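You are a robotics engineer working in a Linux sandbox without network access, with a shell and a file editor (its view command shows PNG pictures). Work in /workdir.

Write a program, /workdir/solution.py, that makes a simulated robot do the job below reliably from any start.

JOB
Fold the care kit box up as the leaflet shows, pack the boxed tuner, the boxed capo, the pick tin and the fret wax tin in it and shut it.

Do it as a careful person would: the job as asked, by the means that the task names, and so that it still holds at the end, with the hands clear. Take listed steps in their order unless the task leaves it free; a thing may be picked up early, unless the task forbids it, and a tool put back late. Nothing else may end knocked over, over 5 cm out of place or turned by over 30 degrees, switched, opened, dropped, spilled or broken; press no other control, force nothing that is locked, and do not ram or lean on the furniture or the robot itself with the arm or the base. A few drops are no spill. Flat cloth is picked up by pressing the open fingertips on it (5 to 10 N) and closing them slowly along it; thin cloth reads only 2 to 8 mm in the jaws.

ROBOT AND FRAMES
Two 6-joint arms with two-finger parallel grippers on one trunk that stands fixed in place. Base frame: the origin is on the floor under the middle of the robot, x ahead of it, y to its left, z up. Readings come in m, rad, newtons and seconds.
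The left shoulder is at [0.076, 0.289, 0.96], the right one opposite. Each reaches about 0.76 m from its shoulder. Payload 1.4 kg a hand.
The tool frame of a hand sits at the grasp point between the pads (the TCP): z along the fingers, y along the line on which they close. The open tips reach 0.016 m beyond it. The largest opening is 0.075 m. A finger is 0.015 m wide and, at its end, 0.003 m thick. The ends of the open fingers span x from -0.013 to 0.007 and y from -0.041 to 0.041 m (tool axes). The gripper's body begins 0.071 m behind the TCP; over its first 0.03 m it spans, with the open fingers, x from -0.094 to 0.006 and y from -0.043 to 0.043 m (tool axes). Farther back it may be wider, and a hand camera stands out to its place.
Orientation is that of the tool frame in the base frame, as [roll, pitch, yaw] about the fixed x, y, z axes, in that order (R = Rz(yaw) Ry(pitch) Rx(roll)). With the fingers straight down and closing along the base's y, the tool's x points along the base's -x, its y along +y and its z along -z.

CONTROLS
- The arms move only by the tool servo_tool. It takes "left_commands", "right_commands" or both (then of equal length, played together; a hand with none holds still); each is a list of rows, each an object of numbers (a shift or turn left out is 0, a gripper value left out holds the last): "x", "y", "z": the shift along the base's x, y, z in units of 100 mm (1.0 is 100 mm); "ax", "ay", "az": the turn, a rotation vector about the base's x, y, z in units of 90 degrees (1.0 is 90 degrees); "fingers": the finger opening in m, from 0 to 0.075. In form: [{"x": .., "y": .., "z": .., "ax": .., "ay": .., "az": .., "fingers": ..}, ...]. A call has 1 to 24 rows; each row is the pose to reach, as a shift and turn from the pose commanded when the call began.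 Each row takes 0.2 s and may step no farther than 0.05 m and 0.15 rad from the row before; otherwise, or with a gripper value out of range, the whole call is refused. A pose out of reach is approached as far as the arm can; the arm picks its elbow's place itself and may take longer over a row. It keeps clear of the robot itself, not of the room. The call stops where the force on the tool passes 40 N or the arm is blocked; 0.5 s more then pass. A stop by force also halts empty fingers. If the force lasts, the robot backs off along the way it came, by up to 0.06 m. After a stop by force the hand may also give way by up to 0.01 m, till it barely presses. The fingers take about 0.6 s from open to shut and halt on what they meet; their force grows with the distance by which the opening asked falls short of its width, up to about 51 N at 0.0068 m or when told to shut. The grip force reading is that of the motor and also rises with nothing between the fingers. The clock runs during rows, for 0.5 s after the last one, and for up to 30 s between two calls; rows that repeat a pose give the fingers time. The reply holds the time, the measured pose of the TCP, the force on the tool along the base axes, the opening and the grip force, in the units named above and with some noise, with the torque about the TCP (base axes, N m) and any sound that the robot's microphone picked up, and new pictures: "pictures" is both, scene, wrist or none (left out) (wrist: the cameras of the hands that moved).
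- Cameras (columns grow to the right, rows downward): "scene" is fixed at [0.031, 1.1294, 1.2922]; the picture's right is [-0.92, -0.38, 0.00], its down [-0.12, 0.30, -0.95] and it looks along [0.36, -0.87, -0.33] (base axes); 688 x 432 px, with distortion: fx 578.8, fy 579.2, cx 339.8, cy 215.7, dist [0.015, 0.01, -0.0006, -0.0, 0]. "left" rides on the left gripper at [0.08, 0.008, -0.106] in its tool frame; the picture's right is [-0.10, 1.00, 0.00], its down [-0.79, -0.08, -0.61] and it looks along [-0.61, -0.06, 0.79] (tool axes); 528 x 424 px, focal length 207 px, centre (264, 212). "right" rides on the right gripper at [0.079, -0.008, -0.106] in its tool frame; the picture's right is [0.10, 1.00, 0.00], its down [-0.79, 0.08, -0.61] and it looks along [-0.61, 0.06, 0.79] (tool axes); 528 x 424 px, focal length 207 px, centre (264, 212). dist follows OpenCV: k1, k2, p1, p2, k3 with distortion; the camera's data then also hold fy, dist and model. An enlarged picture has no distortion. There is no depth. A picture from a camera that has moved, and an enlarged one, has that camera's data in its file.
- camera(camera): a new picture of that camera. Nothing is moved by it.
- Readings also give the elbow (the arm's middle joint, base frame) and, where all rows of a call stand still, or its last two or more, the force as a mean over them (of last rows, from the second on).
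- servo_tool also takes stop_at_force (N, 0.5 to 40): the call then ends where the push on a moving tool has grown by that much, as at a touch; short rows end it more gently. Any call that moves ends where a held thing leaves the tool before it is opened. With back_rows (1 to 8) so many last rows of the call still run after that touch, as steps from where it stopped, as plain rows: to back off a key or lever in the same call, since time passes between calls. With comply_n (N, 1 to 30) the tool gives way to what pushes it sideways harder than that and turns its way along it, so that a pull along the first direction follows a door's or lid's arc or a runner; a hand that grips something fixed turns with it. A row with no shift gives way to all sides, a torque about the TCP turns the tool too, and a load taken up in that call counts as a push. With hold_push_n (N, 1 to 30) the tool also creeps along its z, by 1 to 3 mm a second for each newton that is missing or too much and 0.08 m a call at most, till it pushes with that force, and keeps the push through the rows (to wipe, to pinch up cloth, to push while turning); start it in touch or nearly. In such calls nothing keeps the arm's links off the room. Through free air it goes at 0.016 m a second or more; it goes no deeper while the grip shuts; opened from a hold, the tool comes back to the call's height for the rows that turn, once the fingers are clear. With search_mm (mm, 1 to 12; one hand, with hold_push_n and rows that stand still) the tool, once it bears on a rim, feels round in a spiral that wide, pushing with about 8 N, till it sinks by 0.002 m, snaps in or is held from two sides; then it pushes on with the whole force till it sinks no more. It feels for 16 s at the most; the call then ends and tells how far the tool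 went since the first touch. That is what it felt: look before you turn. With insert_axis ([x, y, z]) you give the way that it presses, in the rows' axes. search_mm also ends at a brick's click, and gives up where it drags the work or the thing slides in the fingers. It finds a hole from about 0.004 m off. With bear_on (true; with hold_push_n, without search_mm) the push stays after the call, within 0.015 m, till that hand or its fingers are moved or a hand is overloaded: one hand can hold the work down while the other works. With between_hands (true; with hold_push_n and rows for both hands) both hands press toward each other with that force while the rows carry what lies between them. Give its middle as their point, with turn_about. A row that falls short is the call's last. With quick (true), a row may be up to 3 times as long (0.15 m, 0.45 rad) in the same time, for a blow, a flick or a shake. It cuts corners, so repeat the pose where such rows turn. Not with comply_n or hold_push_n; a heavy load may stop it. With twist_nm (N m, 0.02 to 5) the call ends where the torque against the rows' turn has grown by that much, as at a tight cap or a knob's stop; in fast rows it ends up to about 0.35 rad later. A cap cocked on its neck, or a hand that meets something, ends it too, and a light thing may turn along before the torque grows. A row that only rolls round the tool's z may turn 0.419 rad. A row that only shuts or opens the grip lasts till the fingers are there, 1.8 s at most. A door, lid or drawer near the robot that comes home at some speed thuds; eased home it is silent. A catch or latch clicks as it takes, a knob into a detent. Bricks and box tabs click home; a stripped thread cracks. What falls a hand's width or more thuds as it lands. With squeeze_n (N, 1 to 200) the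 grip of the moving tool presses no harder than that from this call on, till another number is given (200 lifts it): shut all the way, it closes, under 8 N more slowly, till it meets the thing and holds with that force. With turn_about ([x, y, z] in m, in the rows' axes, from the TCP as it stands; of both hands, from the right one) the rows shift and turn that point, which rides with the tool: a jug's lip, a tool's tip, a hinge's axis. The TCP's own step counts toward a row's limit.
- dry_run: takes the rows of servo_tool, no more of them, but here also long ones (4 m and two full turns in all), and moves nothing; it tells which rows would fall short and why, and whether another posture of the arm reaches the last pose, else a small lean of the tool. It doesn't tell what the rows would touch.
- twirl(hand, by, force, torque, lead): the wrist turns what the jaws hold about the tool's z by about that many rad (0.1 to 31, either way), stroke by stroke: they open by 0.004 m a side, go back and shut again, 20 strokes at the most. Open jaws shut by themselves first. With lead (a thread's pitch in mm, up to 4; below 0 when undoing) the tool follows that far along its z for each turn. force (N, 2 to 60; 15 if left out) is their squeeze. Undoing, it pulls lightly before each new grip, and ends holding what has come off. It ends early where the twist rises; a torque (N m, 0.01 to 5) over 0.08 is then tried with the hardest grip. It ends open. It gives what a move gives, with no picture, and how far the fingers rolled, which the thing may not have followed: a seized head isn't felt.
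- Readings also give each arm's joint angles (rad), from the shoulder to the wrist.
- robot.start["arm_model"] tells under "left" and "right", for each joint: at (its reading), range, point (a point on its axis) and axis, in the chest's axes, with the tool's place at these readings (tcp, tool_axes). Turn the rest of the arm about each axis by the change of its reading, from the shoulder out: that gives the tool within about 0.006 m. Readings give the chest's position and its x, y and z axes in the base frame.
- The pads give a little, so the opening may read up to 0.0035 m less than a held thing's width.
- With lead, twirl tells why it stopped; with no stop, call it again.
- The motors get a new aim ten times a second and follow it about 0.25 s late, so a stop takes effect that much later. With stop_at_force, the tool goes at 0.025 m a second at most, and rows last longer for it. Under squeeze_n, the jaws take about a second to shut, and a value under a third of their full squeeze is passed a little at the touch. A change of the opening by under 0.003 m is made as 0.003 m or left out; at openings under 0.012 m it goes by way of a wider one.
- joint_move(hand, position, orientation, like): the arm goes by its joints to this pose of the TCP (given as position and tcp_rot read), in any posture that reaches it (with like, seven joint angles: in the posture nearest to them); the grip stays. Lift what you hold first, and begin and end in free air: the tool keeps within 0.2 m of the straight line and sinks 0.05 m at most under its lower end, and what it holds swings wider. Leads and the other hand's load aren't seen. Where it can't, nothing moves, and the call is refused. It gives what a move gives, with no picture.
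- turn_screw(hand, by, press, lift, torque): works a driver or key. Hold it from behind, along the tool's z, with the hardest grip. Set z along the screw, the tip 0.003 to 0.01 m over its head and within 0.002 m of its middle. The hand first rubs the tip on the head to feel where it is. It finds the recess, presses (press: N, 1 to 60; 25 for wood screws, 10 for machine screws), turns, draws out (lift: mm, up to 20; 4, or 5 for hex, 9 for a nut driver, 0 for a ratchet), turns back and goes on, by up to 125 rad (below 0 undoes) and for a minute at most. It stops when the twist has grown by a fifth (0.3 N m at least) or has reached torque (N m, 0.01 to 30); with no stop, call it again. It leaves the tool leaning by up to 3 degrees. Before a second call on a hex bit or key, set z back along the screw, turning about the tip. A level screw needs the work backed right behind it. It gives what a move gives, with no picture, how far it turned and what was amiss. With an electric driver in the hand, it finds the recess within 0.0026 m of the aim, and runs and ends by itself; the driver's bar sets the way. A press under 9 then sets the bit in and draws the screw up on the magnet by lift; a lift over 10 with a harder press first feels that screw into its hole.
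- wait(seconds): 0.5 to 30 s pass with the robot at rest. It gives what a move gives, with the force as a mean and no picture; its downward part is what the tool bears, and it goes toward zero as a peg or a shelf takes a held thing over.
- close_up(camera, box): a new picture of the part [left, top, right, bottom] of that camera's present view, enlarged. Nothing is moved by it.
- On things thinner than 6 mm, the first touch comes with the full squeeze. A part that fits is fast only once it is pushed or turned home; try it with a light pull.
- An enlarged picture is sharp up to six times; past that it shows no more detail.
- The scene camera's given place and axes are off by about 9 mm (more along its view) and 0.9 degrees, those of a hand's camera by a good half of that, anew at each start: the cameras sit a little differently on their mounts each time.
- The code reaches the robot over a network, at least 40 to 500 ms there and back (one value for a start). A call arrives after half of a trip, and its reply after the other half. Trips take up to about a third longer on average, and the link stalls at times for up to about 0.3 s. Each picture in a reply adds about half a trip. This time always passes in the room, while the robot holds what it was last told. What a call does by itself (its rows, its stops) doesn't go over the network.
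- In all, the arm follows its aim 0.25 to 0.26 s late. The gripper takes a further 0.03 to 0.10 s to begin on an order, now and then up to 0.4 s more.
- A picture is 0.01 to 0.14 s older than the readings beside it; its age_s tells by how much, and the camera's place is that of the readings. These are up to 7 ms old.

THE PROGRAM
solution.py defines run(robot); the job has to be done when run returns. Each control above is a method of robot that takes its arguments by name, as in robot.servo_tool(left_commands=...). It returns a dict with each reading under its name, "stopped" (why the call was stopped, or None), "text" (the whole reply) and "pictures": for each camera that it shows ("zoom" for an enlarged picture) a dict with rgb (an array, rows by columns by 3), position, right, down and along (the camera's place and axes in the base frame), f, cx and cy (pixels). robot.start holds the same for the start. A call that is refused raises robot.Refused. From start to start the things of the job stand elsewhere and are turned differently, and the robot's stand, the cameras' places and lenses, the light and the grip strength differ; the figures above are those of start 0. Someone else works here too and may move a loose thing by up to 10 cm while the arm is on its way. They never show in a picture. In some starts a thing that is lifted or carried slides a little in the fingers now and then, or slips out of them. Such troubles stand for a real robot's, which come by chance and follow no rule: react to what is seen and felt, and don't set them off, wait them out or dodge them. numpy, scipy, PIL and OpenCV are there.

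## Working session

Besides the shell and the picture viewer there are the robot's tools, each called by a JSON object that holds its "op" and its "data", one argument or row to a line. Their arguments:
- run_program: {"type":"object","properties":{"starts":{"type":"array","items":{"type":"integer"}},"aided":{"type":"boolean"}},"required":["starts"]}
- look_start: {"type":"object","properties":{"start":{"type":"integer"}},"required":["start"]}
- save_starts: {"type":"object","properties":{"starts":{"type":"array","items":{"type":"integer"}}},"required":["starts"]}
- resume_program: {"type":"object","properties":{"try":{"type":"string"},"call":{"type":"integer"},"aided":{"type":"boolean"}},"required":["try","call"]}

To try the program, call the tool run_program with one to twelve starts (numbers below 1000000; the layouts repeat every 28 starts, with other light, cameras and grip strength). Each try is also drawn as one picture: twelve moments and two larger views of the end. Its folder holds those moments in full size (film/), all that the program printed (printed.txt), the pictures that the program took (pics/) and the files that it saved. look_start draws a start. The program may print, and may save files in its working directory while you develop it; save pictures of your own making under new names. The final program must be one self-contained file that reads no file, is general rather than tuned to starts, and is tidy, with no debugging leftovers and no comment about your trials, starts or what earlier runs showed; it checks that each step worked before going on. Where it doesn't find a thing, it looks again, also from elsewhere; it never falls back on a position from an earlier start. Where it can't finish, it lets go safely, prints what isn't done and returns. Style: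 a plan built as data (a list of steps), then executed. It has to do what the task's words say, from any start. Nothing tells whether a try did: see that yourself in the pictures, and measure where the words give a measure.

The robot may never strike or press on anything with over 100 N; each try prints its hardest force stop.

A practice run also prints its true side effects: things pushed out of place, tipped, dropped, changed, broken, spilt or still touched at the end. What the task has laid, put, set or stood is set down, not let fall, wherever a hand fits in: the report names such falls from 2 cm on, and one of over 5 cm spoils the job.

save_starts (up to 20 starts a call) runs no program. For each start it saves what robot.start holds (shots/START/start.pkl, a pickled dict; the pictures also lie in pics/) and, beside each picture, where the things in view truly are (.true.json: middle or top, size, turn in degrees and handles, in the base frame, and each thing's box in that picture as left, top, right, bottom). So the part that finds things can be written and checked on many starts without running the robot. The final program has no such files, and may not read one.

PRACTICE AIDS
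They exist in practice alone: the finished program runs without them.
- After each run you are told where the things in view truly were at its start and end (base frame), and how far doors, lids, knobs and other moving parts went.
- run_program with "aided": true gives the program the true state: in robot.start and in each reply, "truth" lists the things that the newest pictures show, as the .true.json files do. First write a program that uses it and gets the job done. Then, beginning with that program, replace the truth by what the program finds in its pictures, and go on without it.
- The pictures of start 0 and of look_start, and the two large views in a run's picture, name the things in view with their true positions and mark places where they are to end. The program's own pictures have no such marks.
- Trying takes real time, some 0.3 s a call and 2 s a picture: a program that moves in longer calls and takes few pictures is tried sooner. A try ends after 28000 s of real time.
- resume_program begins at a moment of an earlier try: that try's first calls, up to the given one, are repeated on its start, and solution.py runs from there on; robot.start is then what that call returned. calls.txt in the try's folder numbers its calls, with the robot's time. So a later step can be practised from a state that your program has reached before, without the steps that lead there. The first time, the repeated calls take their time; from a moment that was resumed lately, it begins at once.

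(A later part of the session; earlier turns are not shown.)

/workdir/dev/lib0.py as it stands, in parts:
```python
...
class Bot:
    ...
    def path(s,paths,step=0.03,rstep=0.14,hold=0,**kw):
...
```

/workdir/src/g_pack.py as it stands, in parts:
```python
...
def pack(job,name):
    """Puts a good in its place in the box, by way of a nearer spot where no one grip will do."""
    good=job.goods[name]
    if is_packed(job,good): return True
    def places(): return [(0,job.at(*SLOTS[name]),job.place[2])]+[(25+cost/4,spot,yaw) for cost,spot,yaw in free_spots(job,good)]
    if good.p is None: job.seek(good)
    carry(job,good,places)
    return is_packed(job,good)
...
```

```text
truly, parts that move: care kit box right front ear turns from 90 (shut) to 0 (open) degrees: -0 at the start, -1.5 to 140.3 on the way, 89.6 at the end; care kit box wall top turns from 90 (shut) to 0 (open) degrees: -0 at the start, -0.7 to 80.7 on the way, 76.1 at the end; care kit box inner wall turns from 90 (shut) to 0 (open) degrees: 0 at the start, -0.2 to 132.9 on the way, 102.8 at the end; care kit box right back ear turns from 90 (shut) to 0 (open) degrees: 0 at the start, -1.5 to 145.5 on the way, 89.4 at the end; care kit box front wall turns from 90 (shut) to 0 (open) degrees: -0 at the start, -0.2 to 91.6 on the way, 89.6 at the end; care kit box right lid wing turns from 90 (shut) to 0 (open) degrees: 0 at the start, 0 to 157.6 on the way, 92.1 at the end; care kit box right side turns from 90 (shut) to 0 (open) degrees: 0 at the start, 0 to 135 on the way, 89.5 at the end; care kit box left front ear turns from 90 (shut) to 0 (open) degrees: -0 at the start, -0.8 to 148.7 on the way, 89.6 at the end
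The box is folded, packed and shut.

start 23: the program ran to its end; ended at 1596 s after 644 calls; force stops 0; side effects: none; picture: runs/119_start23/film.png
truly, at the start (base frame, m): care kit box middle [0.361, 0.064, 0.754], turned -169.0 degrees; boxed tuner middle [0.461, 0.434, 0.758], turned 25.0 degrees; care kit box inside top [0.361, 0.062, 0.756], turned -169.0 degrees; boxed capo middle [0.37, 0.349, 0.762], turned 131.0 degrees; pick tin middle [0.364, -0.404, 0.748], turned -26.0 degrees; fret wax tin middle [0.275, -0.372, 0.76], turned -121.0 degrees; care kit box front wall middle [0.342, 0.163, 0.754], turned to -0.0 degrees (shut 90.0, open 0.0); care kit box wall top middle [0.337, 0.19, 0.754], turned to 0.0 degrees (shut 90.0, open 0.0); care kit box right front ear middle [0.233, 0.144, 0.754], turned to -0.0 degrees (shut 90.0, open 0.0); care kit box inner wall middle [0.332, 0.216, 0.754], turned to 0.0 degrees (shut 90.0, open 0.0); care kit box right side middle [0.252, 0.043, 0.754], turned to 0.0 degrees (shut 90.0, open 0.0); care kit box left front ear middle [0.451, 0.185, 0.754], turned to -0.0 degrees (shut 90.0, open 0.0); packing board middle [0.378, 0.019, 0.746], turned -93.0 degrees; care kit box left side middle [0.47, 0.084, 0.754], turned to 0.0 degrees (shut 90.0, open 0.0); care kit box back wall middle [0.38, -0.035, 0.754], turned to -0.0 degrees (shut 90.0, open 0.0); care kit box right back ear middle [0.271, -0.055, 0.754], turned to 0.0 degrees (shut 90.0, open 0.0)
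truly, at the end (base frame, m): care kit box middle [0.394, 0.029, 0.754], turned 175.0 degrees; care kit box inside top [0.393, 0.027, 0.756], turned 175.0 degrees; teal t-shirt middle [0.558, -0.63, 0.772], its own corners (two of the hem, then the upper outer ends) [[0.479, -0.635, 0.741], [0.551, -0.626, 0.741], [0.608, -0.729, 0.741], [0.503, -0.554, 0.741]], the middle of its top edge [0.642, -0.653, 0.745], 20% lying open; care kit box wall top middle [0.4, 0.102, 0.803], turned to 81.6 degrees (shut 90.0, open 0.0); care kit box front wall middle [0.4, 0.106, 0.779], turned to 89.5 degrees (shut 90.0, open 0.0); care kit box inner wall middle [0.399, 0.098, 0.78], turned to 97.4 degrees (shut 90.0, open 0.0); care kit box lid flap middle [0.399, 0.094, 0.778], turned to 85.2 degrees (shut 90.0, open 0.0); care kit box back wall middle [0.387, -0.048, 0.779], turned to 87.5 degrees (shut 90.0, open 0.0); care kit box right side middle [0.307, 0.036, 0.779], turned to 89.6 degrees (shut 90.0, open 0.0); care kit box right lid wing middle [0.312, 0.031, 0.782], turned to 92.3 degrees (shut 90.0, open 0.0); care kit box lid middle [0.393, 0.022, 0.8], turned to 94.5 degrees (shut 90.0, open 0.0)
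truly, parts that move: care kit box front wall turns from 90 (shut) to 0 (open) degrees: -0 at the start, -1 to 92.6 on the way, 89.5 at the end; care kit box wall top turns from 90 (shut) to 0 (open) degrees: 0 at the start, 0 to 82.3 on the way, 81.6 at the end; care kit box right front ear turns from 90 (shut) to 0 (open) degrees: -0 at the start, -3.7 to 142 on the way, 89.6 at the end; care kit box inner wall turns from 90 (shut) to 0 (open) degrees: 0 at the start, -0.2 to 128.7 on the way, 97.4 at the end; care kit box right side turns from 90 (shut) to 0 (open) degrees: 0 at the start, 0 to 136.3 on the way, 89.6 at the end; care kit box left front ear turns from 90 (shut) to 0 (open) degrees: -0 at the start, -5.4 to 148.6 on the way, 89.6 at the end; care kit box left side turns from 90 (shut) to 0 (open) degrees: 0 at the start, 0 to 137.1 on the way, 88.8 at the end; care kit box back wall turns from 90 (shut) to 0 (open) degrees: -0 at the start, -3.1 to 90.5 on the way, 87.5 at the end
The box is folded, packed and shut.

start 24: the program ran to its end; ended at 1761 s after 741 calls; force stops 1, the hardest at 40 N; side effects: none; picture: runs/119_start24/film.png
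truly, at the start (base frame, m): care kit box middle [0.469, 0.083, 0.754], turned -167.0 degrees; boxed tuner middle [0.624, 0.333, 0.764], turned -73.0 degrees; care kit box inside top [0.469, 0.081, 0.756], turned -167.0 degrees; boxed capo middle [0.397, 0.43, 0.762], turned -147.0 degrees; pick tin middle [0.472, -0.364, 0.748], turned 106.0 degrees; fret wax tin middle [0.356, -0.306, 0.762], turned 13.0 degrees; care kit box right front ear middle [0.338, 0.157, 0.754], turned to -0.0 degrees (shut 90.0, open 0.0); care kit box right back ear middle [0.384, -0.04, 0.754], turned to 0.0 degrees (shut 90.0, open 0.0); care kit box wall top middle [0.44, 0.207, 0.754], turned to -0.0 degrees (shut 90.0, open 0.0); care kit box inner wall middle [0.433, 0.234, 0.754], turned to 0.0 degrees (shut 90.0, open 0.0); care kit box front wall middle [0.446, 0.181, 0.754], turned to -0.0 degrees (shut 90.0, open 0.0); care kit box right lid wing middle [0.416, -0.134, 0.754], turned to 0.0 degrees (shut 90.0, open 0.0); care kit box right side middle [0.361, 0.058, 0.754], turned to 0.0 degrees (shut 90.0, open 0.0); care kit box back wall middle [0.491, -0.015, 0.754], turned to -0.0 degrees (shut 90.0, open 0.0); packing board middle [0.475, 0.07, 0.746], turned -90.0 degrees; care kit box lid middle [0.513, -0.109, 0.754], turned to 0.0 degrees (shut 90.0, open 0.0)
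truly, at the end (base frame, m): care kit box middle [0.411, 0.038, 0.754], turned 178.0 degrees; care kit box wall top middle [0.413, 0.112, 0.803], turned to 78.4 degrees (shut 90.0, open 0.0); care kit box front wall middle [0.413, 0.115, 0.779], turned to 89.5 degrees (shut 90.0, open 0.0); care kit box inner wall middle [0.412, 0.108, 0.78], turned to 100.5 degrees (shut 90.0, open 0.0); care kit box lid flap middle [0.412, 0.103, 0.778], turned to 85.5 degrees (shut 90.0, open 0.0); teal t-shirt middle [0.658, -0.581, 0.772], its own corners (two of the hem, then the upper outer ends) [[0.579, -0.585, 0.741], [0.651, -0.577, 0.741], [0.707, -0.679, 0.741], [0.603, -0.504, 0.741]], the middle of its top edge [0.742, -0.603, 0.745], 20% lying open; care kit box right side middle [0.324, 0.041, 0.779], turned to 89.5 degrees (shut 90.0, open 0.0); care kit box right back ear middle [0.349, -0.033, 0.779], turned to 89.7 degrees (shut 90.0, open 0.0); care kit box back wall middle [0.408, -0.039, 0.779], turned to 87.5 degrees (shut 90.0, open 0.0); care kit box right lid wing middle [0.328, 0.036, 0.782], turned to 88.1 degrees (shut 90.0, open 0.0); care kit box lid middle [0.41, 0.031, 0.8], turned to 94.3 degrees (shut 90.0, open 0.0); packing board middle [0.475, 0.07, 0.746], turned -90.0 degrees; care kit box left side middle [0.497, 0.036, 0.779], turned to 89.5 degrees (shut 90.0, open 0.0)
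truly, parts that move: care kit box right front ear turns from 90 (shut) to 0 (open) degrees: -0 at the start, -0.9 to 143.6 on the way, 89.6 at the end; care kit box right back ear turns from 90 (shut) to 0 (open) degrees: 0 at the start, -0.1 to 143.2 on the way, 89.7 at the end; care kit box wall top turns from 90 (shut) to 0 (open) degrees: -0 at the start, -0 to 84 on the way, 78.4 at the end; care kit box inner wall turns from 90 (shut) to 0 (open) degrees: 0 at the start, -0.1 to 132.5 on the way, 100.5 at the end; care kit box front wall turns from 90 (shut) to 0 (open) degrees: -0 at the start, -0.4 to 91 on the way, 89.5 at the end; care kit box right lid wing turns from 90 (shut) to 0 (open) degrees: 0 at the start, 0 to 157.2 on the way, 88.1 at the end; care kit box right side turns from 90 (shut) to 0 (open) degrees: 0 at the start, 0 to 132.7 on the way, 89.5 at the end; care kit box back wall turns from 90 (shut) to 0 (open) degrees: -0 at the start, -0.6 to 90.5 on the way, 87.5 at the end
start the far wing: stopped in row 2 (right hand): the force on the tool passed its limit at 40 N (the readings are from after the stop); the commanded pose is now the measured one
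pack the pick tin: the pick tin is not between the fingers
The box is folded, packed and shut.

start 25: the program ran to its end; ended at 1646 s after 695 calls; force stops 0; side effects: none; picture: runs/119_start25/film.png
truly, at the start (base frame, m): care kit box middle [0.393, 0.037, 0.754], turned 171.0 degrees; boxed tuner middle [0.485, 0.292, 0.764], turned 146.0 degrees; care kit box inside top [0.393, 0.035, 0.756], turned 171.0 degrees; boxed capo middle [0.367, 0.305, 0.762], turned -35.0 degrees; pick tin middle [0.3, -0.39, 0.761], turned 58.0 degrees; fret wax tin middle [0.461, -0.45, 0.749], turned -175.0 degrees; care kit box right lid wing middle [0.263, -0.144, 0.754], turned to 0.0 degrees (shut 90.0, open 0.0); care kit box lid middle [0.362, -0.157, 0.754], turned to 0.0 degrees (shut 90.0, open 0.0); care kit box right back ear middle [0.268, -0.045, 0.754], turned to 0.0 degrees (shut 90.0, open 0.0); care kit box back wall middle [0.377, -0.063, 0.754], turned to -0.0 degrees (shut 90.0, open 0.0); care kit box right side middle [0.284, 0.054, 0.754], turned to 0.0 degrees (shut 90.0, open 0.0); care kit box lid flap middle [0.348, -0.247, 0.754], turned to 0.0 degrees (shut 90.0, open 0.0); packing board middle [0.375, -0.03, 0.746], turned -90.0 degrees; care kit box right front ear middle [0.3, 0.155, 0.754], turned to -0.0 degrees (shut 90.0, open 0.0); care kit box left lid wing middle [0.461, -0.176, 0.754], turned to 0.0 degrees (shut 90.0, open 0.0); care kit box left back ear middle [0.487, -0.08, 0.754], turned to 0.0 degrees (shut 90.0, open 0.0)
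truly, at the end (base frame, m): care kit box middle [0.394, 0.032, 0.754], turned 179.0 degrees; yellow plug middle [0.335, 0.613, 0.747], turned 168.0 degrees; blue plug middle [0.365, 0.613, 0.747], turned 31.0 degrees; yellow plug middle [0.295, 0.613, 0.747], turned 119.0 degrees; blue plug middle [0.405, 0.613, 0.747], turned 170.0 degrees; red plug middle [0.265, 0.613, 0.747], turned 171.0 degrees; green plug middle [0.435, 0.613, 0.747], turned 130.0 degrees; green plug middle [0.475, 0.613, 0.747], turned 166.0 degrees; white plug middle [0.505, 0.621, 0.745], turned 121.0 degrees; white plug middle [0.545, 0.621, 0.745], turned 165.0 degrees; care kit box wall top middle [0.396, 0.106, 0.803], turned to 80.1 degrees (shut 90.0, open 0.0); care kit box front wall middle [0.396, 0.109, 0.779], turned to 89.5 degrees (shut 90.0, open 0.0); blue lead middle [0.384, 0.717, 0.743]; care kit box inner wall middle [0.395, 0.102, 0.78], turned to 98.9 degrees (shut 90.0, open 0.0); care kit box lid flap middle [0.395, 0.097, 0.778], turned to 85.5 degrees (shut 90.0, open 0.0); green lead middle [0.456, 0.718, 0.743]
truly, parts that move: care kit box right lid wing turns from 90 (shut) to 0 (open) degrees: 0 at the start, 0 to 158.2 on the way, 92.6 at the end; care kit box lid turns from 90 (shut) to 0 (open) degrees: 0 at the start, -0.4 to 94.3 on the way, 94.3 at the end; care kit box right back ear turns from 90 (shut) to 0 (open) degrees: 0 at the start, -2.5 to 146.5 on the way, 89.4 at the end; care kit box back wall turns from 90 (shut) to 0 (open) degrees: -0 at the start, -1.4 to 90.5 on the way, 87.5 at the end; care kit box right side turns from 90 (shut) to 0 (open) degrees: 0 at the start, 0 to 135.7 on the way, 89.6 at the end; care kit box lid flap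 turns from 90 (shut) to 0 (open) degrees: 0 at the start, 0 to 113.8 on the way, 85.5 at the end; care kit box right front ear turns from 90 (shut) to 0 (open) degrees: -0 at the start, -2.5 to 141.8 on the way, 89.6 at the end; care kit box left lid wing turns from 90 (shut) to 0 (open) degrees: 0 at the start, 0 to 156.9 on the way, 93.1 at the end
The box is folded, packed and shut.
```

```bash
cd /workdir; ls runs | tail -30; ls runs/119_start14 runs/119_start14/film; ls runs/119_start14/pics | tail -20; wc -l solution.py; md5sum solution.py
```

```text
117_start62
117_start65
117_start66
117_start67
117_start68
117_start69
118_start123
118_start84
118_start86
118_start87
118_start88
118_start89
118_start90
118_start91
118_start92
118_start93
118_start95
118_start97
119_start14
119_start15
119_start16
119_start17
119_start18
119_start19
119_start20
119_start21
119_start22
119_start23
119_start24
119_start25
runs/119_start14:
calls.txt
film
film.png
pics
printed.txt
solution.py

runs/119_start14/film:
00_0s.png
01_59s.png
02_100s.png
03_162s.png
04_260s.png
05_360s.png
06_557s.png
07_733s.png
08_906s.png
09_1123s.png
10_1316s.png
11_1577s.png
667_right.json
667_right.png
673_right.json
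673_right.png
679_right.json
679_right.png
683_right.json
683_right.png
689_right.json
689_right.png
695_right.json
695_right.png
698_left.json
698_left.png
700_left.json
700_left.png
709_left.json
709_left.png
734_left.json
734_left.png
2532 solution.py
9e7dd99dc6ead077e97d8394408b02a0  solution.py
```

View /workdir/runs/119_start14/film.png

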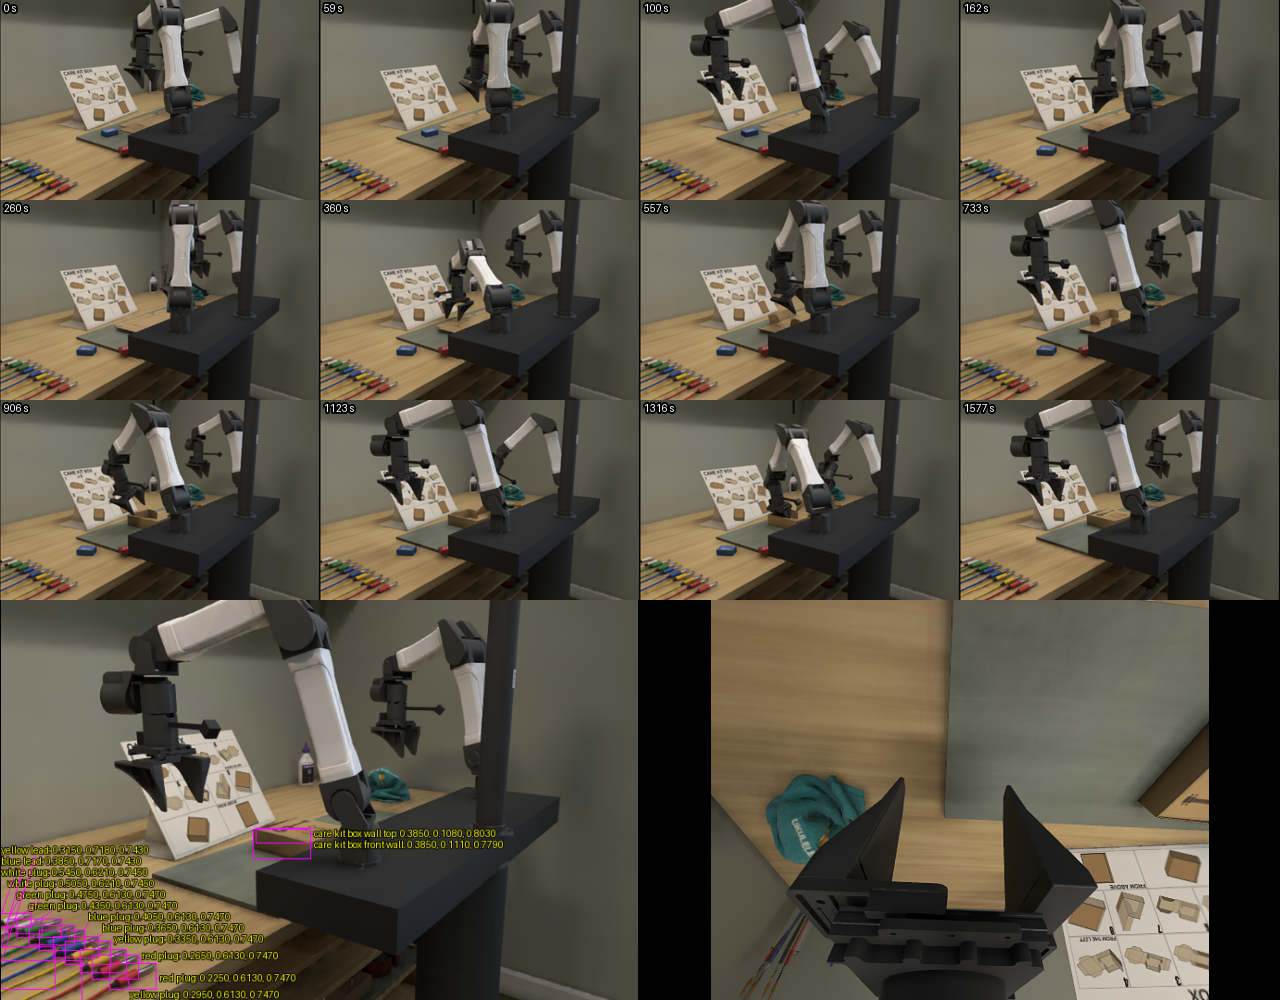

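```bash
cd /workdir; cat mont.py; cat runs/119_start14/printed.txt; python3 -c "
from PIL import Image
print(Image.open('runs/119_start14/film.png').size, Image.open('runs/119_start14/film/11_1577s.png').size)"
```

```text
import sys
from PIL import Image, ImageDraw
def mont(files,cols,out='/tmp/m.png',scale=1.0):
    ims=[Image.open(f).convert('RGB') for f in files]
    if scale!=1: ims=[im.resize((int(im.width*scale),int(im.height*scale)),Image.LANCZOS) for im in ims]
    W=max(i.width for i in ims);H=max(i.height for i in ims)
    rows=(len(ims)+cols-1)//cols
    m=Image.new('RGB',(W*cols,H*rows))
    d=ImageDraw.Draw(m)
    for i,im in enumerate(ims):
        m.paste(im,(i%cols*W,i//cols*H)); d.text((i%cols*W+3,i//cols*H+3),files[i].split('/')[-1],fill=(255,255,0))
    m.save(out)
if __name__=='__main__':
    mont(sys.argv[3:],int(sys.argv[1]),scale=float(sys.argv[2]))
start the lid flap: stopped in row 3 (right hand): the force on the tool passed its limit at 40 N (the readings are from after the stop); the commanded pose is now the measured one
The box is folded, packed and shut.
(1280, 1000) (640, 400)
```

```bash
cd /workdir; for s in 14 15 16 17 18 19 20 21 22 23 24 25; do echo -n "$s: "; ls runs/119_start$s/pics/*.png | tail -6 | xargs -n1 basename | tr '\n' ' '; echo; done
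python3 - <<'E'
import glob,sys
sys.path.insert(0,'/workdir')
from PIL import Image, ImageDraw
def mont(files,labels,cols,out,scale):
    ims=[Image.open(f).convert('RGB') for f in files]
    ims=[im.resize((int(im.width*scale),int(im.height*scale)),Image.LANCZOS) for im in ims]
    W=max(i.width for i in ims);H=max(i.height for i in ims)
    rows=(len(ims)+cols-1)//cols
    m=Image.new('RGB',(W*cols,H*rows)); d=ImageDraw.Draw(m)
    for i,im in enumerate(ims):
        m.paste(im,(i%cols*W,i//cols*H)); d.text((i%cols*W+3,i//cols*H+3),labels[i],fill=(255,255,0))
    m.save(out)
F=[];L=[]
for s in range(14,26):
    f=sorted(glob.glob(f'/workdir/runs/119_start{s}/pics/*.png'),key=lambda p:int(p.split('/')[-1].split('_')[0]))
    F.append(f[-1]);L.append(f'{s} '+f[-1].split('/')[-1])
mont(F,L,4,'/tmp/last.png',0.75)
E
```

```text
14: 689_right.png 695_right.png 698_left.png 700_left.png 709_left.png 734_left.png 
15: 709_right.png 715_right.png 719_left.png 721_left.png 729_left.png 754_left.png 
16: 665_right.png 671_right.png 676_left.png 678_left.png 687_left.png 712_left.png 
17: 707_right.png 713_right.png 716_left.png 718_left.png 726_left.png 755_left.png 
18: 715_right.png 721_right.png 726_left.png 728_left.png 737_left.png 761_left.png 
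19: 709_right.png 715_right.png 718_left.png 720_left.png 728_left.png 754_left.png 
20: 690_right.png 696_right.png 699_left.png 701_left.png 709_left.png 735_left.png 
21: 731_right.png 736_left.png 738_left.png 740_left.png 748_left.png 769_left.png 
22: 835_right.png 841_right.png 844_left.png 846_left.png 854_left.png 881_left.png 
23: 660_left.png 662_left.png 670_left.png 698_left.png 701_left.png 703_left.png 
24: 753_right.png 759_right.png 762_left.png 764_left.png 772_left.png 801_left.png 
25: 707_right.png 713_right.png 716_left.png 718_left.png 726_left.png 753_left.png 
```

View /tmp/last.png

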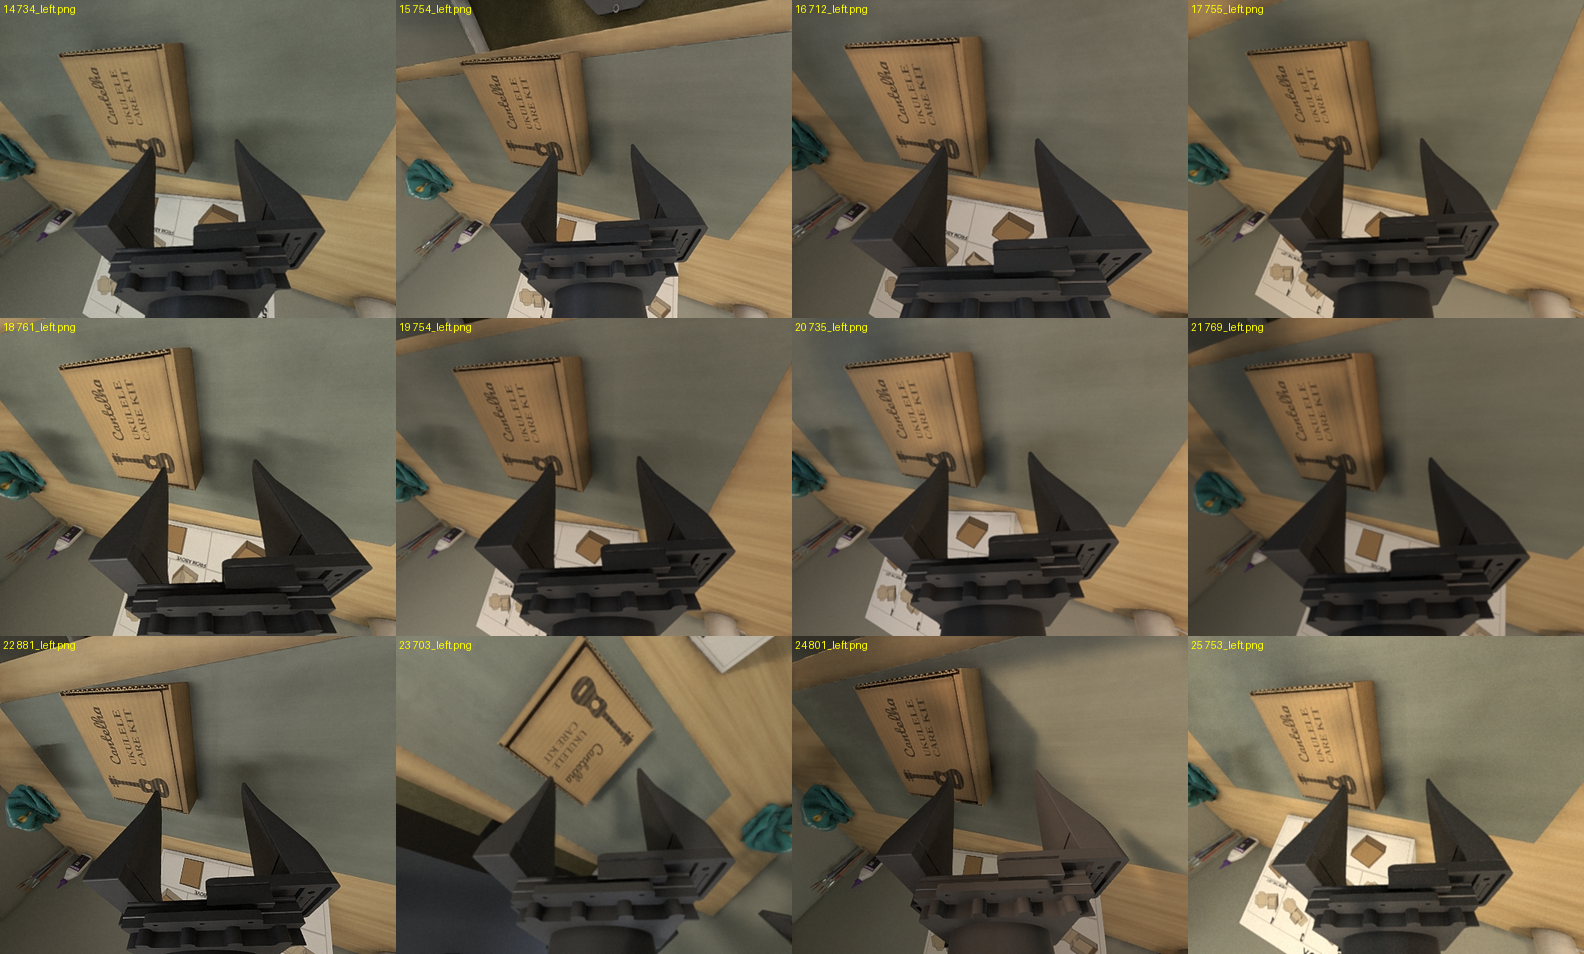

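```bash
cd /workdir; python3 - <<'E'
import glob,sys
from PIL import Image, ImageDraw
def mont(files,labels,cols,out,scale):
    ims=[Image.open(f).convert('RGB') for f in files]
    ims=[im.resize((int(im.width*scale),int(im.height*scale)),Image.LANCZOS) for im in ims]
    W=max(i.width for i in ims);H=max(i.height for i in ims)
    rows=(len(ims)+cols-1)//cols
    m=Image.new('RGB',(W*cols,H*rows)); d=ImageDraw.Draw(m)
    for i,im in enumerate(ims):
        m.paste(im,(i%cols*W,i//cols*H)); d.text((i%cols*W+3,i//cols*H+3),labels[i],fill=(255,255,0))
    m.save(out)
F=[];L=[]
for s in range(14,26):
    f=sorted(glob.glob(f'/workdir/runs/119_start{s}/pics/*.png'),key=lambda p:int(p.split('/')[-1].split('_')[0]))
    k=-6 if s==23 else -4
    F.append(f[k]);L.append(f'{s} '+f[k].split('/')[-1])
mont(F,L,4,'/tmp/pack.png',0.75)
E
```

```text
(no output)
```

View /tmp/pack.png

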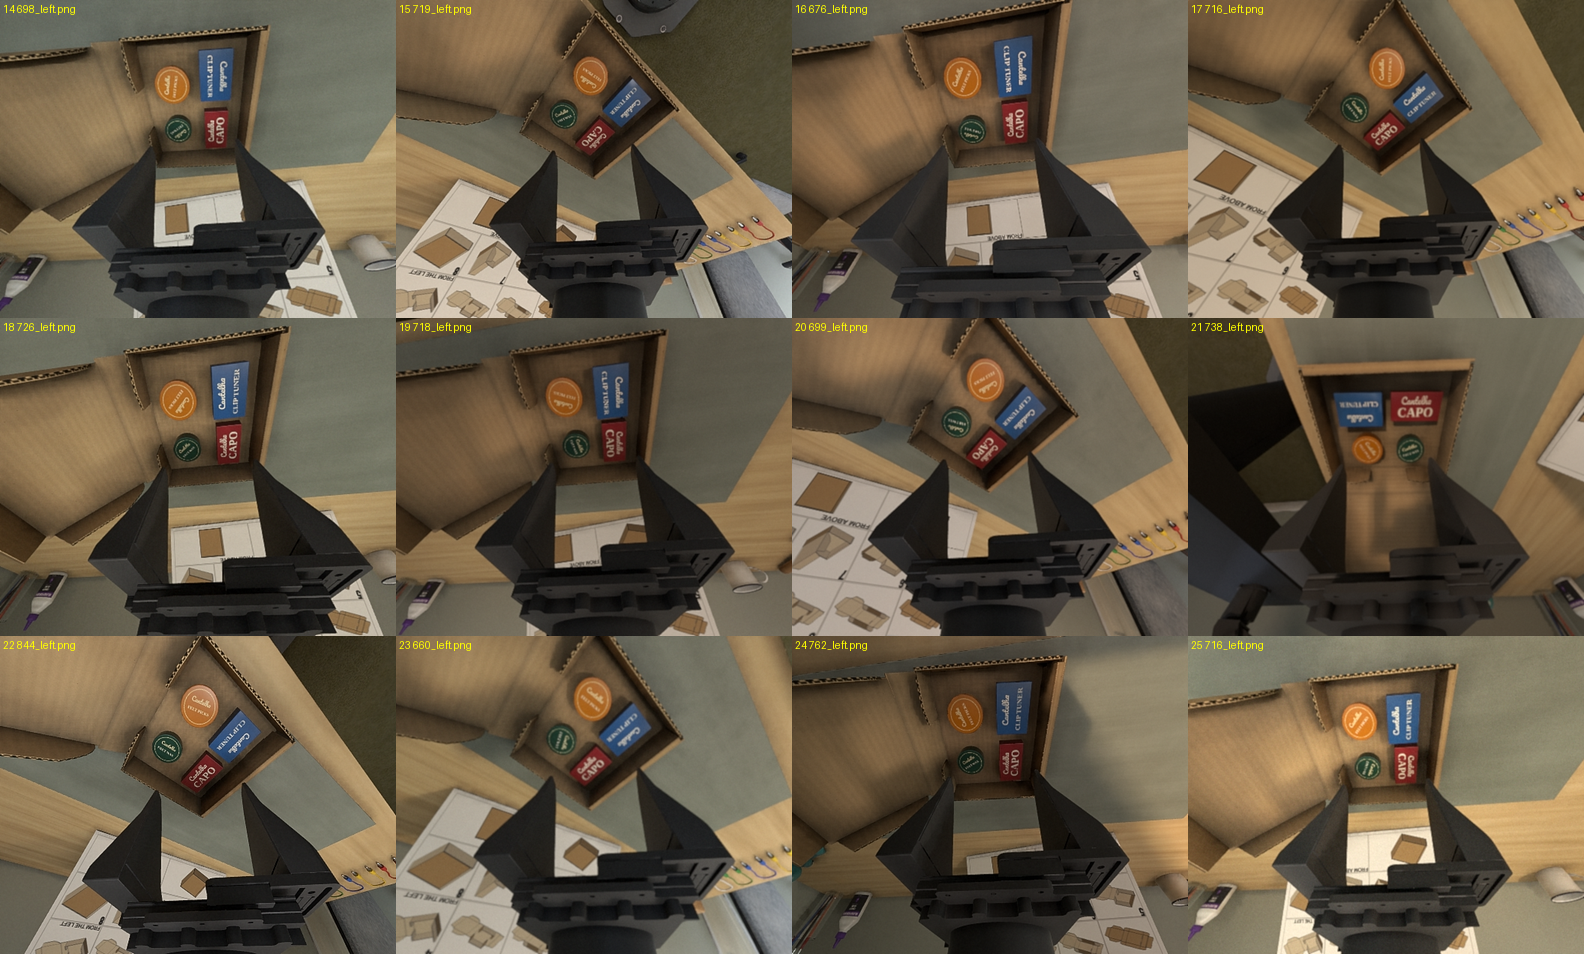

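{"op": "run_program", "data": {
  "starts": [26,27,1008,1009,1010,1011,1012,1013,1014,1015,1016,1019]
}}

```text
start 26: the program ran to its end; ended at 1627 s after 693 calls; force stops 0; side effects: none; picture: runs/120_start26/film.png
truly, at the start (base frame, m): care kit box middle [0.366, -0.027, 0.754], turned -180.0 degrees; boxed tuner middle [0.485, 0.264, 0.764], turned -10.0 degrees; care kit box inside top [0.366, -0.029, 0.756], turned -180.0 degrees; boxed capo middle [0.258, 0.218, 0.762], turned -63.0 degrees; pick tin middle [0.387, -0.369, 0.761], turned 7.0 degrees; fret wax tin middle [0.352, -0.463, 0.762], turned -25.0 degrees; care kit box lid middle [0.368, -0.224, 0.754], turned to 0.0 degrees (shut 90.0, open 0.0); care kit box front wall middle [0.365, 0.073, 0.754], turned to -0.0 degrees (shut 90.0, open 0.0); care kit box wall top middle [0.365, 0.101, 0.754], turned to -0.0 degrees (shut 90.0, open 0.0); care kit box right lid wing middle [0.267, -0.228, 0.754], turned to 0.0 degrees (shut 90.0, open 0.0); care kit box inner wall middle [0.365, 0.128, 0.754], turned to 0.0 degrees (shut 90.0, open 0.0); care kit box right front ear middle [0.255, 0.074, 0.754], turned to -0.0 degrees (shut 90.0, open 0.0); care kit box lid flap middle [0.368, -0.315, 0.754], turned to 0.0 degrees (shut 90.0, open 0.0); care kit box back wall middle [0.367, -0.128, 0.754], turned to -0.0 degrees (shut 90.0, open 0.0); care kit box right back ear middle [0.256, -0.129, 0.754], turned to 0.0 degrees (shut 90.0, open 0.0); care kit box right side middle [0.255, -0.028, 0.754], turned to 0.0 degrees (shut 90.0, open 0.0)
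truly, at the end (base frame, m): care kit box middle [0.384, 0.032, 0.754], turned 177.0 degrees; yellow plug middle [0.335, 0.563, 0.747], turned 168.0 degrees; blue plug middle [0.365, 0.563, 0.747], turned 31.0 degrees; blue plug middle [0.405, 0.563, 0.747], turned 170.0 degrees; green plug middle [0.435, 0.563, 0.747], turned 130.0 degrees; green plug middle [0.475, 0.563, 0.747], turned 166.0 degrees; white plug middle [0.505, 0.571, 0.745], turned 121.0 degrees; white plug middle [0.545, 0.571, 0.745], turned 165.0 degrees; green lead middle [0.456, 0.668, 0.743]; care kit box wall top middle [0.387, 0.106, 0.803], turned to 81.3 degrees (shut 90.0, open 0.0); care kit box front wall middle [0.388, 0.109, 0.779], turned to 89.5 degrees (shut 90.0, open 0.0); care kit box inner wall middle [0.387, 0.102, 0.78], turned to 97.7 degrees (shut 90.0, open 0.0); care kit box lid flap middle [0.387, 0.097, 0.779], turned to 85.6 degrees (shut 90.0, open 0.0); white lead middle [0.526, 0.668, 0.743]; packing board middle [0.366, -0.074, 0.746], turned -90.0 degrees; care kit box back wall middle [0.38, -0.045, 0.779], turned to 87.5 degrees (shut 90.0, open 0.0)
truly, parts that move: care kit box lid turns from 90 (shut) to 0 (open) degrees: 0 at the start, -0.5 to 94.1 on the way, 94.1 at the end; care kit box front wall turns from 90 (shut) to 0 (open) degrees: -0 at the start, -0.2 to 93.1 on the way, 89.5 at the end; care kit box wall top turns from 90 (shut) to 0 (open) degrees: -0 at the start, -0.2 to 82.1 on the way, 81.3 at the end; care kit box right lid wing turns from 90 (shut) to 0 (open) degrees: 0 at the start, 0 to 157.2 on the way, 91.5 at the end; care kit box inner wall turns from 90 (shut) to 0 (open) degrees: 0 at the start, 0 to 132.6 on the way,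 97.7 at the end; care kit box right front ear turns from 90 (shut) to 0 (open) degrees: -0 at the start, -2.7 to 141.8 on the way, 89.6 at the end; care kit box lid flap turns from 90 (shut) to 0 (open) degrees: 0 at the start, -0.1 to 111 on the way, 85.6 at the end; care kit box back wall turns from 90 (shut) to 0 (open) degrees: -0 at the start, -1 to 90.5 on the way, 87.5 at the end
The box is folded, packed and shut.

start 27: the program ran to its end; ended at 1969 s after 684 calls; force stops 0; side effects: none; picture: runs/120_start27/film.png
truly, at the start (base frame, m): care kit box middle [0.452, 0.046, 0.754], turned -176.0 degrees; boxed tuner middle [0.56, 0.287, 0.764], turned -178.0 degrees; care kit box inside top [0.452, 0.044, 0.756], turned -176.0 degrees; boxed capo middle [0.412, 0.328, 0.762], turned 82.0 degrees; pick tin middle [0.396, -0.311, 0.761], turned -21.0 degrees; fret wax tin middle [0.498, -0.45, 0.755], turned -99.0 degrees; care kit box right front ear middle [0.335, 0.141, 0.754], turned to -0.0 degrees (shut 90.0, open 0.0); care kit box right side middle [0.342, 0.038, 0.754], turned to 0.0 degrees (shut 90.0, open 0.0); care kit box front wall middle [0.445, 0.147, 0.754], turned to -0.0 degrees (shut 90.0, open 0.0); care kit box wall top middle [0.443, 0.174, 0.754], turned to 0.0 degrees (shut 90.0, open 0.0); care kit box inner wall middle [0.441, 0.201, 0.754], turned to 0.0 degrees (shut 90.0, open 0.0); care kit box right back ear middle [0.349, -0.062, 0.754], turned to 0.0 degrees (shut 90.0, open 0.0); care kit box right lid wing middle [0.366, -0.16, 0.754], turned to 0.0 degrees (shut 90.0, open 0.0); care kit box back wall middle [0.459, -0.054, 0.754], turned to -0.0 degrees (shut 90.0, open 0.0);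 packing board middle [0.467, -0.038, 0.746], turned -92.0 degrees; care kit box left front ear middle [0.555, 0.156, 0.754], turned to -0.0 degrees (shut 90.0, open 0.0)
truly, at the end (base frame, m): care kit box middle [0.409, 0.029, 0.754], turned 175.0 degrees; red plug middle [0.325, 0.613, 0.747], turned 13.0 degrees; red plug middle [0.365, 0.613, 0.747], turned 171.0 degrees; yellow plug middle [0.395, 0.613, 0.747], turned 119.0 degrees; yellow plug middle [0.435, 0.613, 0.747], turned 168.0 degrees; blue plug middle [0.465, 0.613, 0.747], turned 31.0 degrees; blue plug middle [0.505, 0.613, 0.747], turned 170.0 degrees; green plug middle [0.535, 0.613, 0.747], turned 130.0 degrees; care kit box wall top middle [0.416, 0.102, 0.803], turned to 77.0 degrees (shut 90.0, open 0.0); green plug middle [0.575, 0.613, 0.747], turned 166.0 degrees; care kit box front wall middle [0.416, 0.105, 0.779], turned to 89.6 degrees (shut 90.0, open 0.0); care kit box inner wall middle [0.415, 0.098, 0.78], turned to 102.0 degrees (shut 90.0, open 0.0); care kit box lid flap middle [0.415, 0.093, 0.778], turned to 85.2 degrees (shut 90.0, open 0.0); white plug middle [0.605, 0.621, 0.745], turned 121.0 degrees; care kit box back wall middle [0.401, -0.049, 0.779], turned to 87.5 degrees (shut 90.0, open 0.0); white plug middle [0.645, 0.621, 0.745], turned 165.0 degrees
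truly, parts that move: care kit box right front ear turns from 90 (shut) to 0 (open) degrees: -0 at the start, -2.6 to 143 on the way, 89.6 at the end; care kit box right side turns from 90 (shut) to 0 (open) degrees: 0 at the start, 0 to 135.7 on the way, 89.6 at the end; care kit box front wall turns from 90 (shut) to 0 (open) degrees: -0 at the start, -0.5 to 90.8 on the way, 89.6 at the end; care kit box wall top turns from 90 (shut) to 0 (open) degrees: 0 at the start, 0 to 80.5 on the way, 77 at the end; care kit box inner wall turns from 90 (shut) to 0 (open) degrees: 0 at the start, -0.1 to 131.5 on the way, 102 at the end; care kit box right back ear turns from 90 (shut) to 0 (open) degrees: 0 at the start, -2.5 to 142.7 on the way, 89.4 at the end; care kit box right lid wing turns from 90 (shut) to 0 (open) degrees: 0 at the start, 0 to 159 on the way, 94 at the end; care kit box back wall turns from 90 (shut) to 0 (open) degrees: -0 at the start, -2.2 to 90.5 on the way, 87.5 at the end
The box is folded, packed and shut.

start 1008: the program ran to its end; ended at 1763 s after 724 calls; force stops 0; side effects: none; picture: runs/120_start1008/film.png
truly, at the start (base frame, m): care kit box middle [0.486, 0.025, 0.754], turned 180.0 degrees; boxed tuner middle [0.57, 0.332, 0.764], turned 77.0 degrees; care kit box inside top [0.486, 0.023, 0.756], turned 180.0 degrees; boxed capo middle [0.364, 0.245, 0.762], turned -86.0 degrees; pick tin middle [0.498, -0.368, 0.761], turned -17.0 degrees; fret wax tin middle [0.383, -0.44, 0.749], turned 115.0 degrees; care kit box right front ear middle [0.376, 0.128, 0.754], turned to -0.0 degrees (shut 90.0, open 0.0); care kit box right side middle [0.375, 0.025, 0.754], turned to 0.0 degrees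 (shut 90.0, open 0.0); care kit box right lid wing middle [0.385, -0.174, 0.754], turned to 0.0 degrees (shut 90.0, open 0.0); care kit box right back ear middle [0.375, -0.075, 0.754], turned to 0.0 degrees (shut 90.0, open 0.0); care kit box wall top middle [0.486, 0.153, 0.754], turned to -0.0 degrees (shut 90.0, open 0.0); care kit box front wall middle [0.486, 0.126, 0.754], turned to -0.0 degrees (shut 90.0, open 0.0); care kit box inner wall middle [0.486, 0.18, 0.754], turned to 0.0 degrees (shut 90.0, open 0.0); care kit box lid middle [0.485, -0.171, 0.754], turned to 0.0 degrees (shut 90.0, open 0.0); care kit box back wall middle [0.486, -0.076, 0.754], turned to -0.0 degrees (shut 90.0, open 0.0); care kit box lid flap middle [0.485, -0.262, 0.754], turned to 0.0 degrees (shut 90.0, open 0.0)
truly, at the end (base frame, m): care kit box wall top middle [0.403, 0.109, 0.803], turned to 74.6 degrees (shut 90.0, open 0.0); care kit box front wall middle [0.403, 0.112, 0.779], turned to 89.6 degrees (shut 90.0, open 0.0); care kit box inner wall middle [0.403, 0.105, 0.781], turned to 104.2 degrees (shut 90.0, open 0.0); care kit box lid flap middle [0.403, 0.101, 0.779], turned to 85.9 degrees (shut 90.0, open 0.0); care kit box back wall middle [0.401, -0.042, 0.779], turned to 87.6 degrees (shut 90.0, open 0.0); care kit box right back ear middle [0.341, -0.037, 0.779], turned to 89.9 degrees (shut 90.0, open 0.0); care kit box right side middle [0.315, 0.037, 0.779], turned to 89.5 degrees (shut 90.0, open 0.0); care kit box right lid wing middle [0.319, 0.033, 0.782], turned to 87.8 degrees (shut 90.0, open 0.0); care kit box lid middle [0.402, 0.029, 0.801], turned to 93.9 degrees (shut 90.0, open 0.0); care kit box left side middle [0.489, 0.034, 0.779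], turned to 89.5 degrees (shut 90.0, open 0.0); teal t-shirt middle [0.658, -0.681, 0.772], its own corners (two of the hem, then the upper outer ends) [[0.579, -0.685, 0.741], [0.651, -0.677, 0.741], [0.707, -0.779, 0.741], [0.603, -0.604, 0.741]], the middle of its top edge [0.742, -0.703, 0.745], 20% lying open
truly, parts that move: care kit box right front ear turns from 90 (shut) to 0 (open) degrees: -0 at the start, -2.6 to 141.9 on the way, 89.6 at the end; care kit box right side turns from 90 (shut) to 0 (open) degrees: 0 at the start, 0 to 135.7 on the way, 89.5 at the end; care kit box right lid wing turns from 90 (shut) to 0 (open) degrees: 0 at the start, 0 to 155.2 on the way, 87.8 at the end; care kit box right back ear turns from 90 (shut) to 0 (open) degrees: 0 at the start, -2.6 to 142.3 on the way, 89.9 at the end; care kit box wall top turns from 90 (shut) to 0 (open) degrees: -0 at the start, -0.5 to 82 on the way, 74.6 at the end; care kit box front wall turns from 90 (shut) to 0 (open) degrees: -0 at the start, -0.2 to 91.9 on the way, 89.6 at the end; care kit box inner wall turns from 90 (shut) to 0 (open) degrees: 0 at the start, 0 to 127.9 on the way, 104.2 at the end; care kit box lid turns from 90 (shut) to 0 (open) degrees: 0 at the start, -0.7 to 93.9 on the way, 93.9 at the end
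The box is folded, packed and shut.

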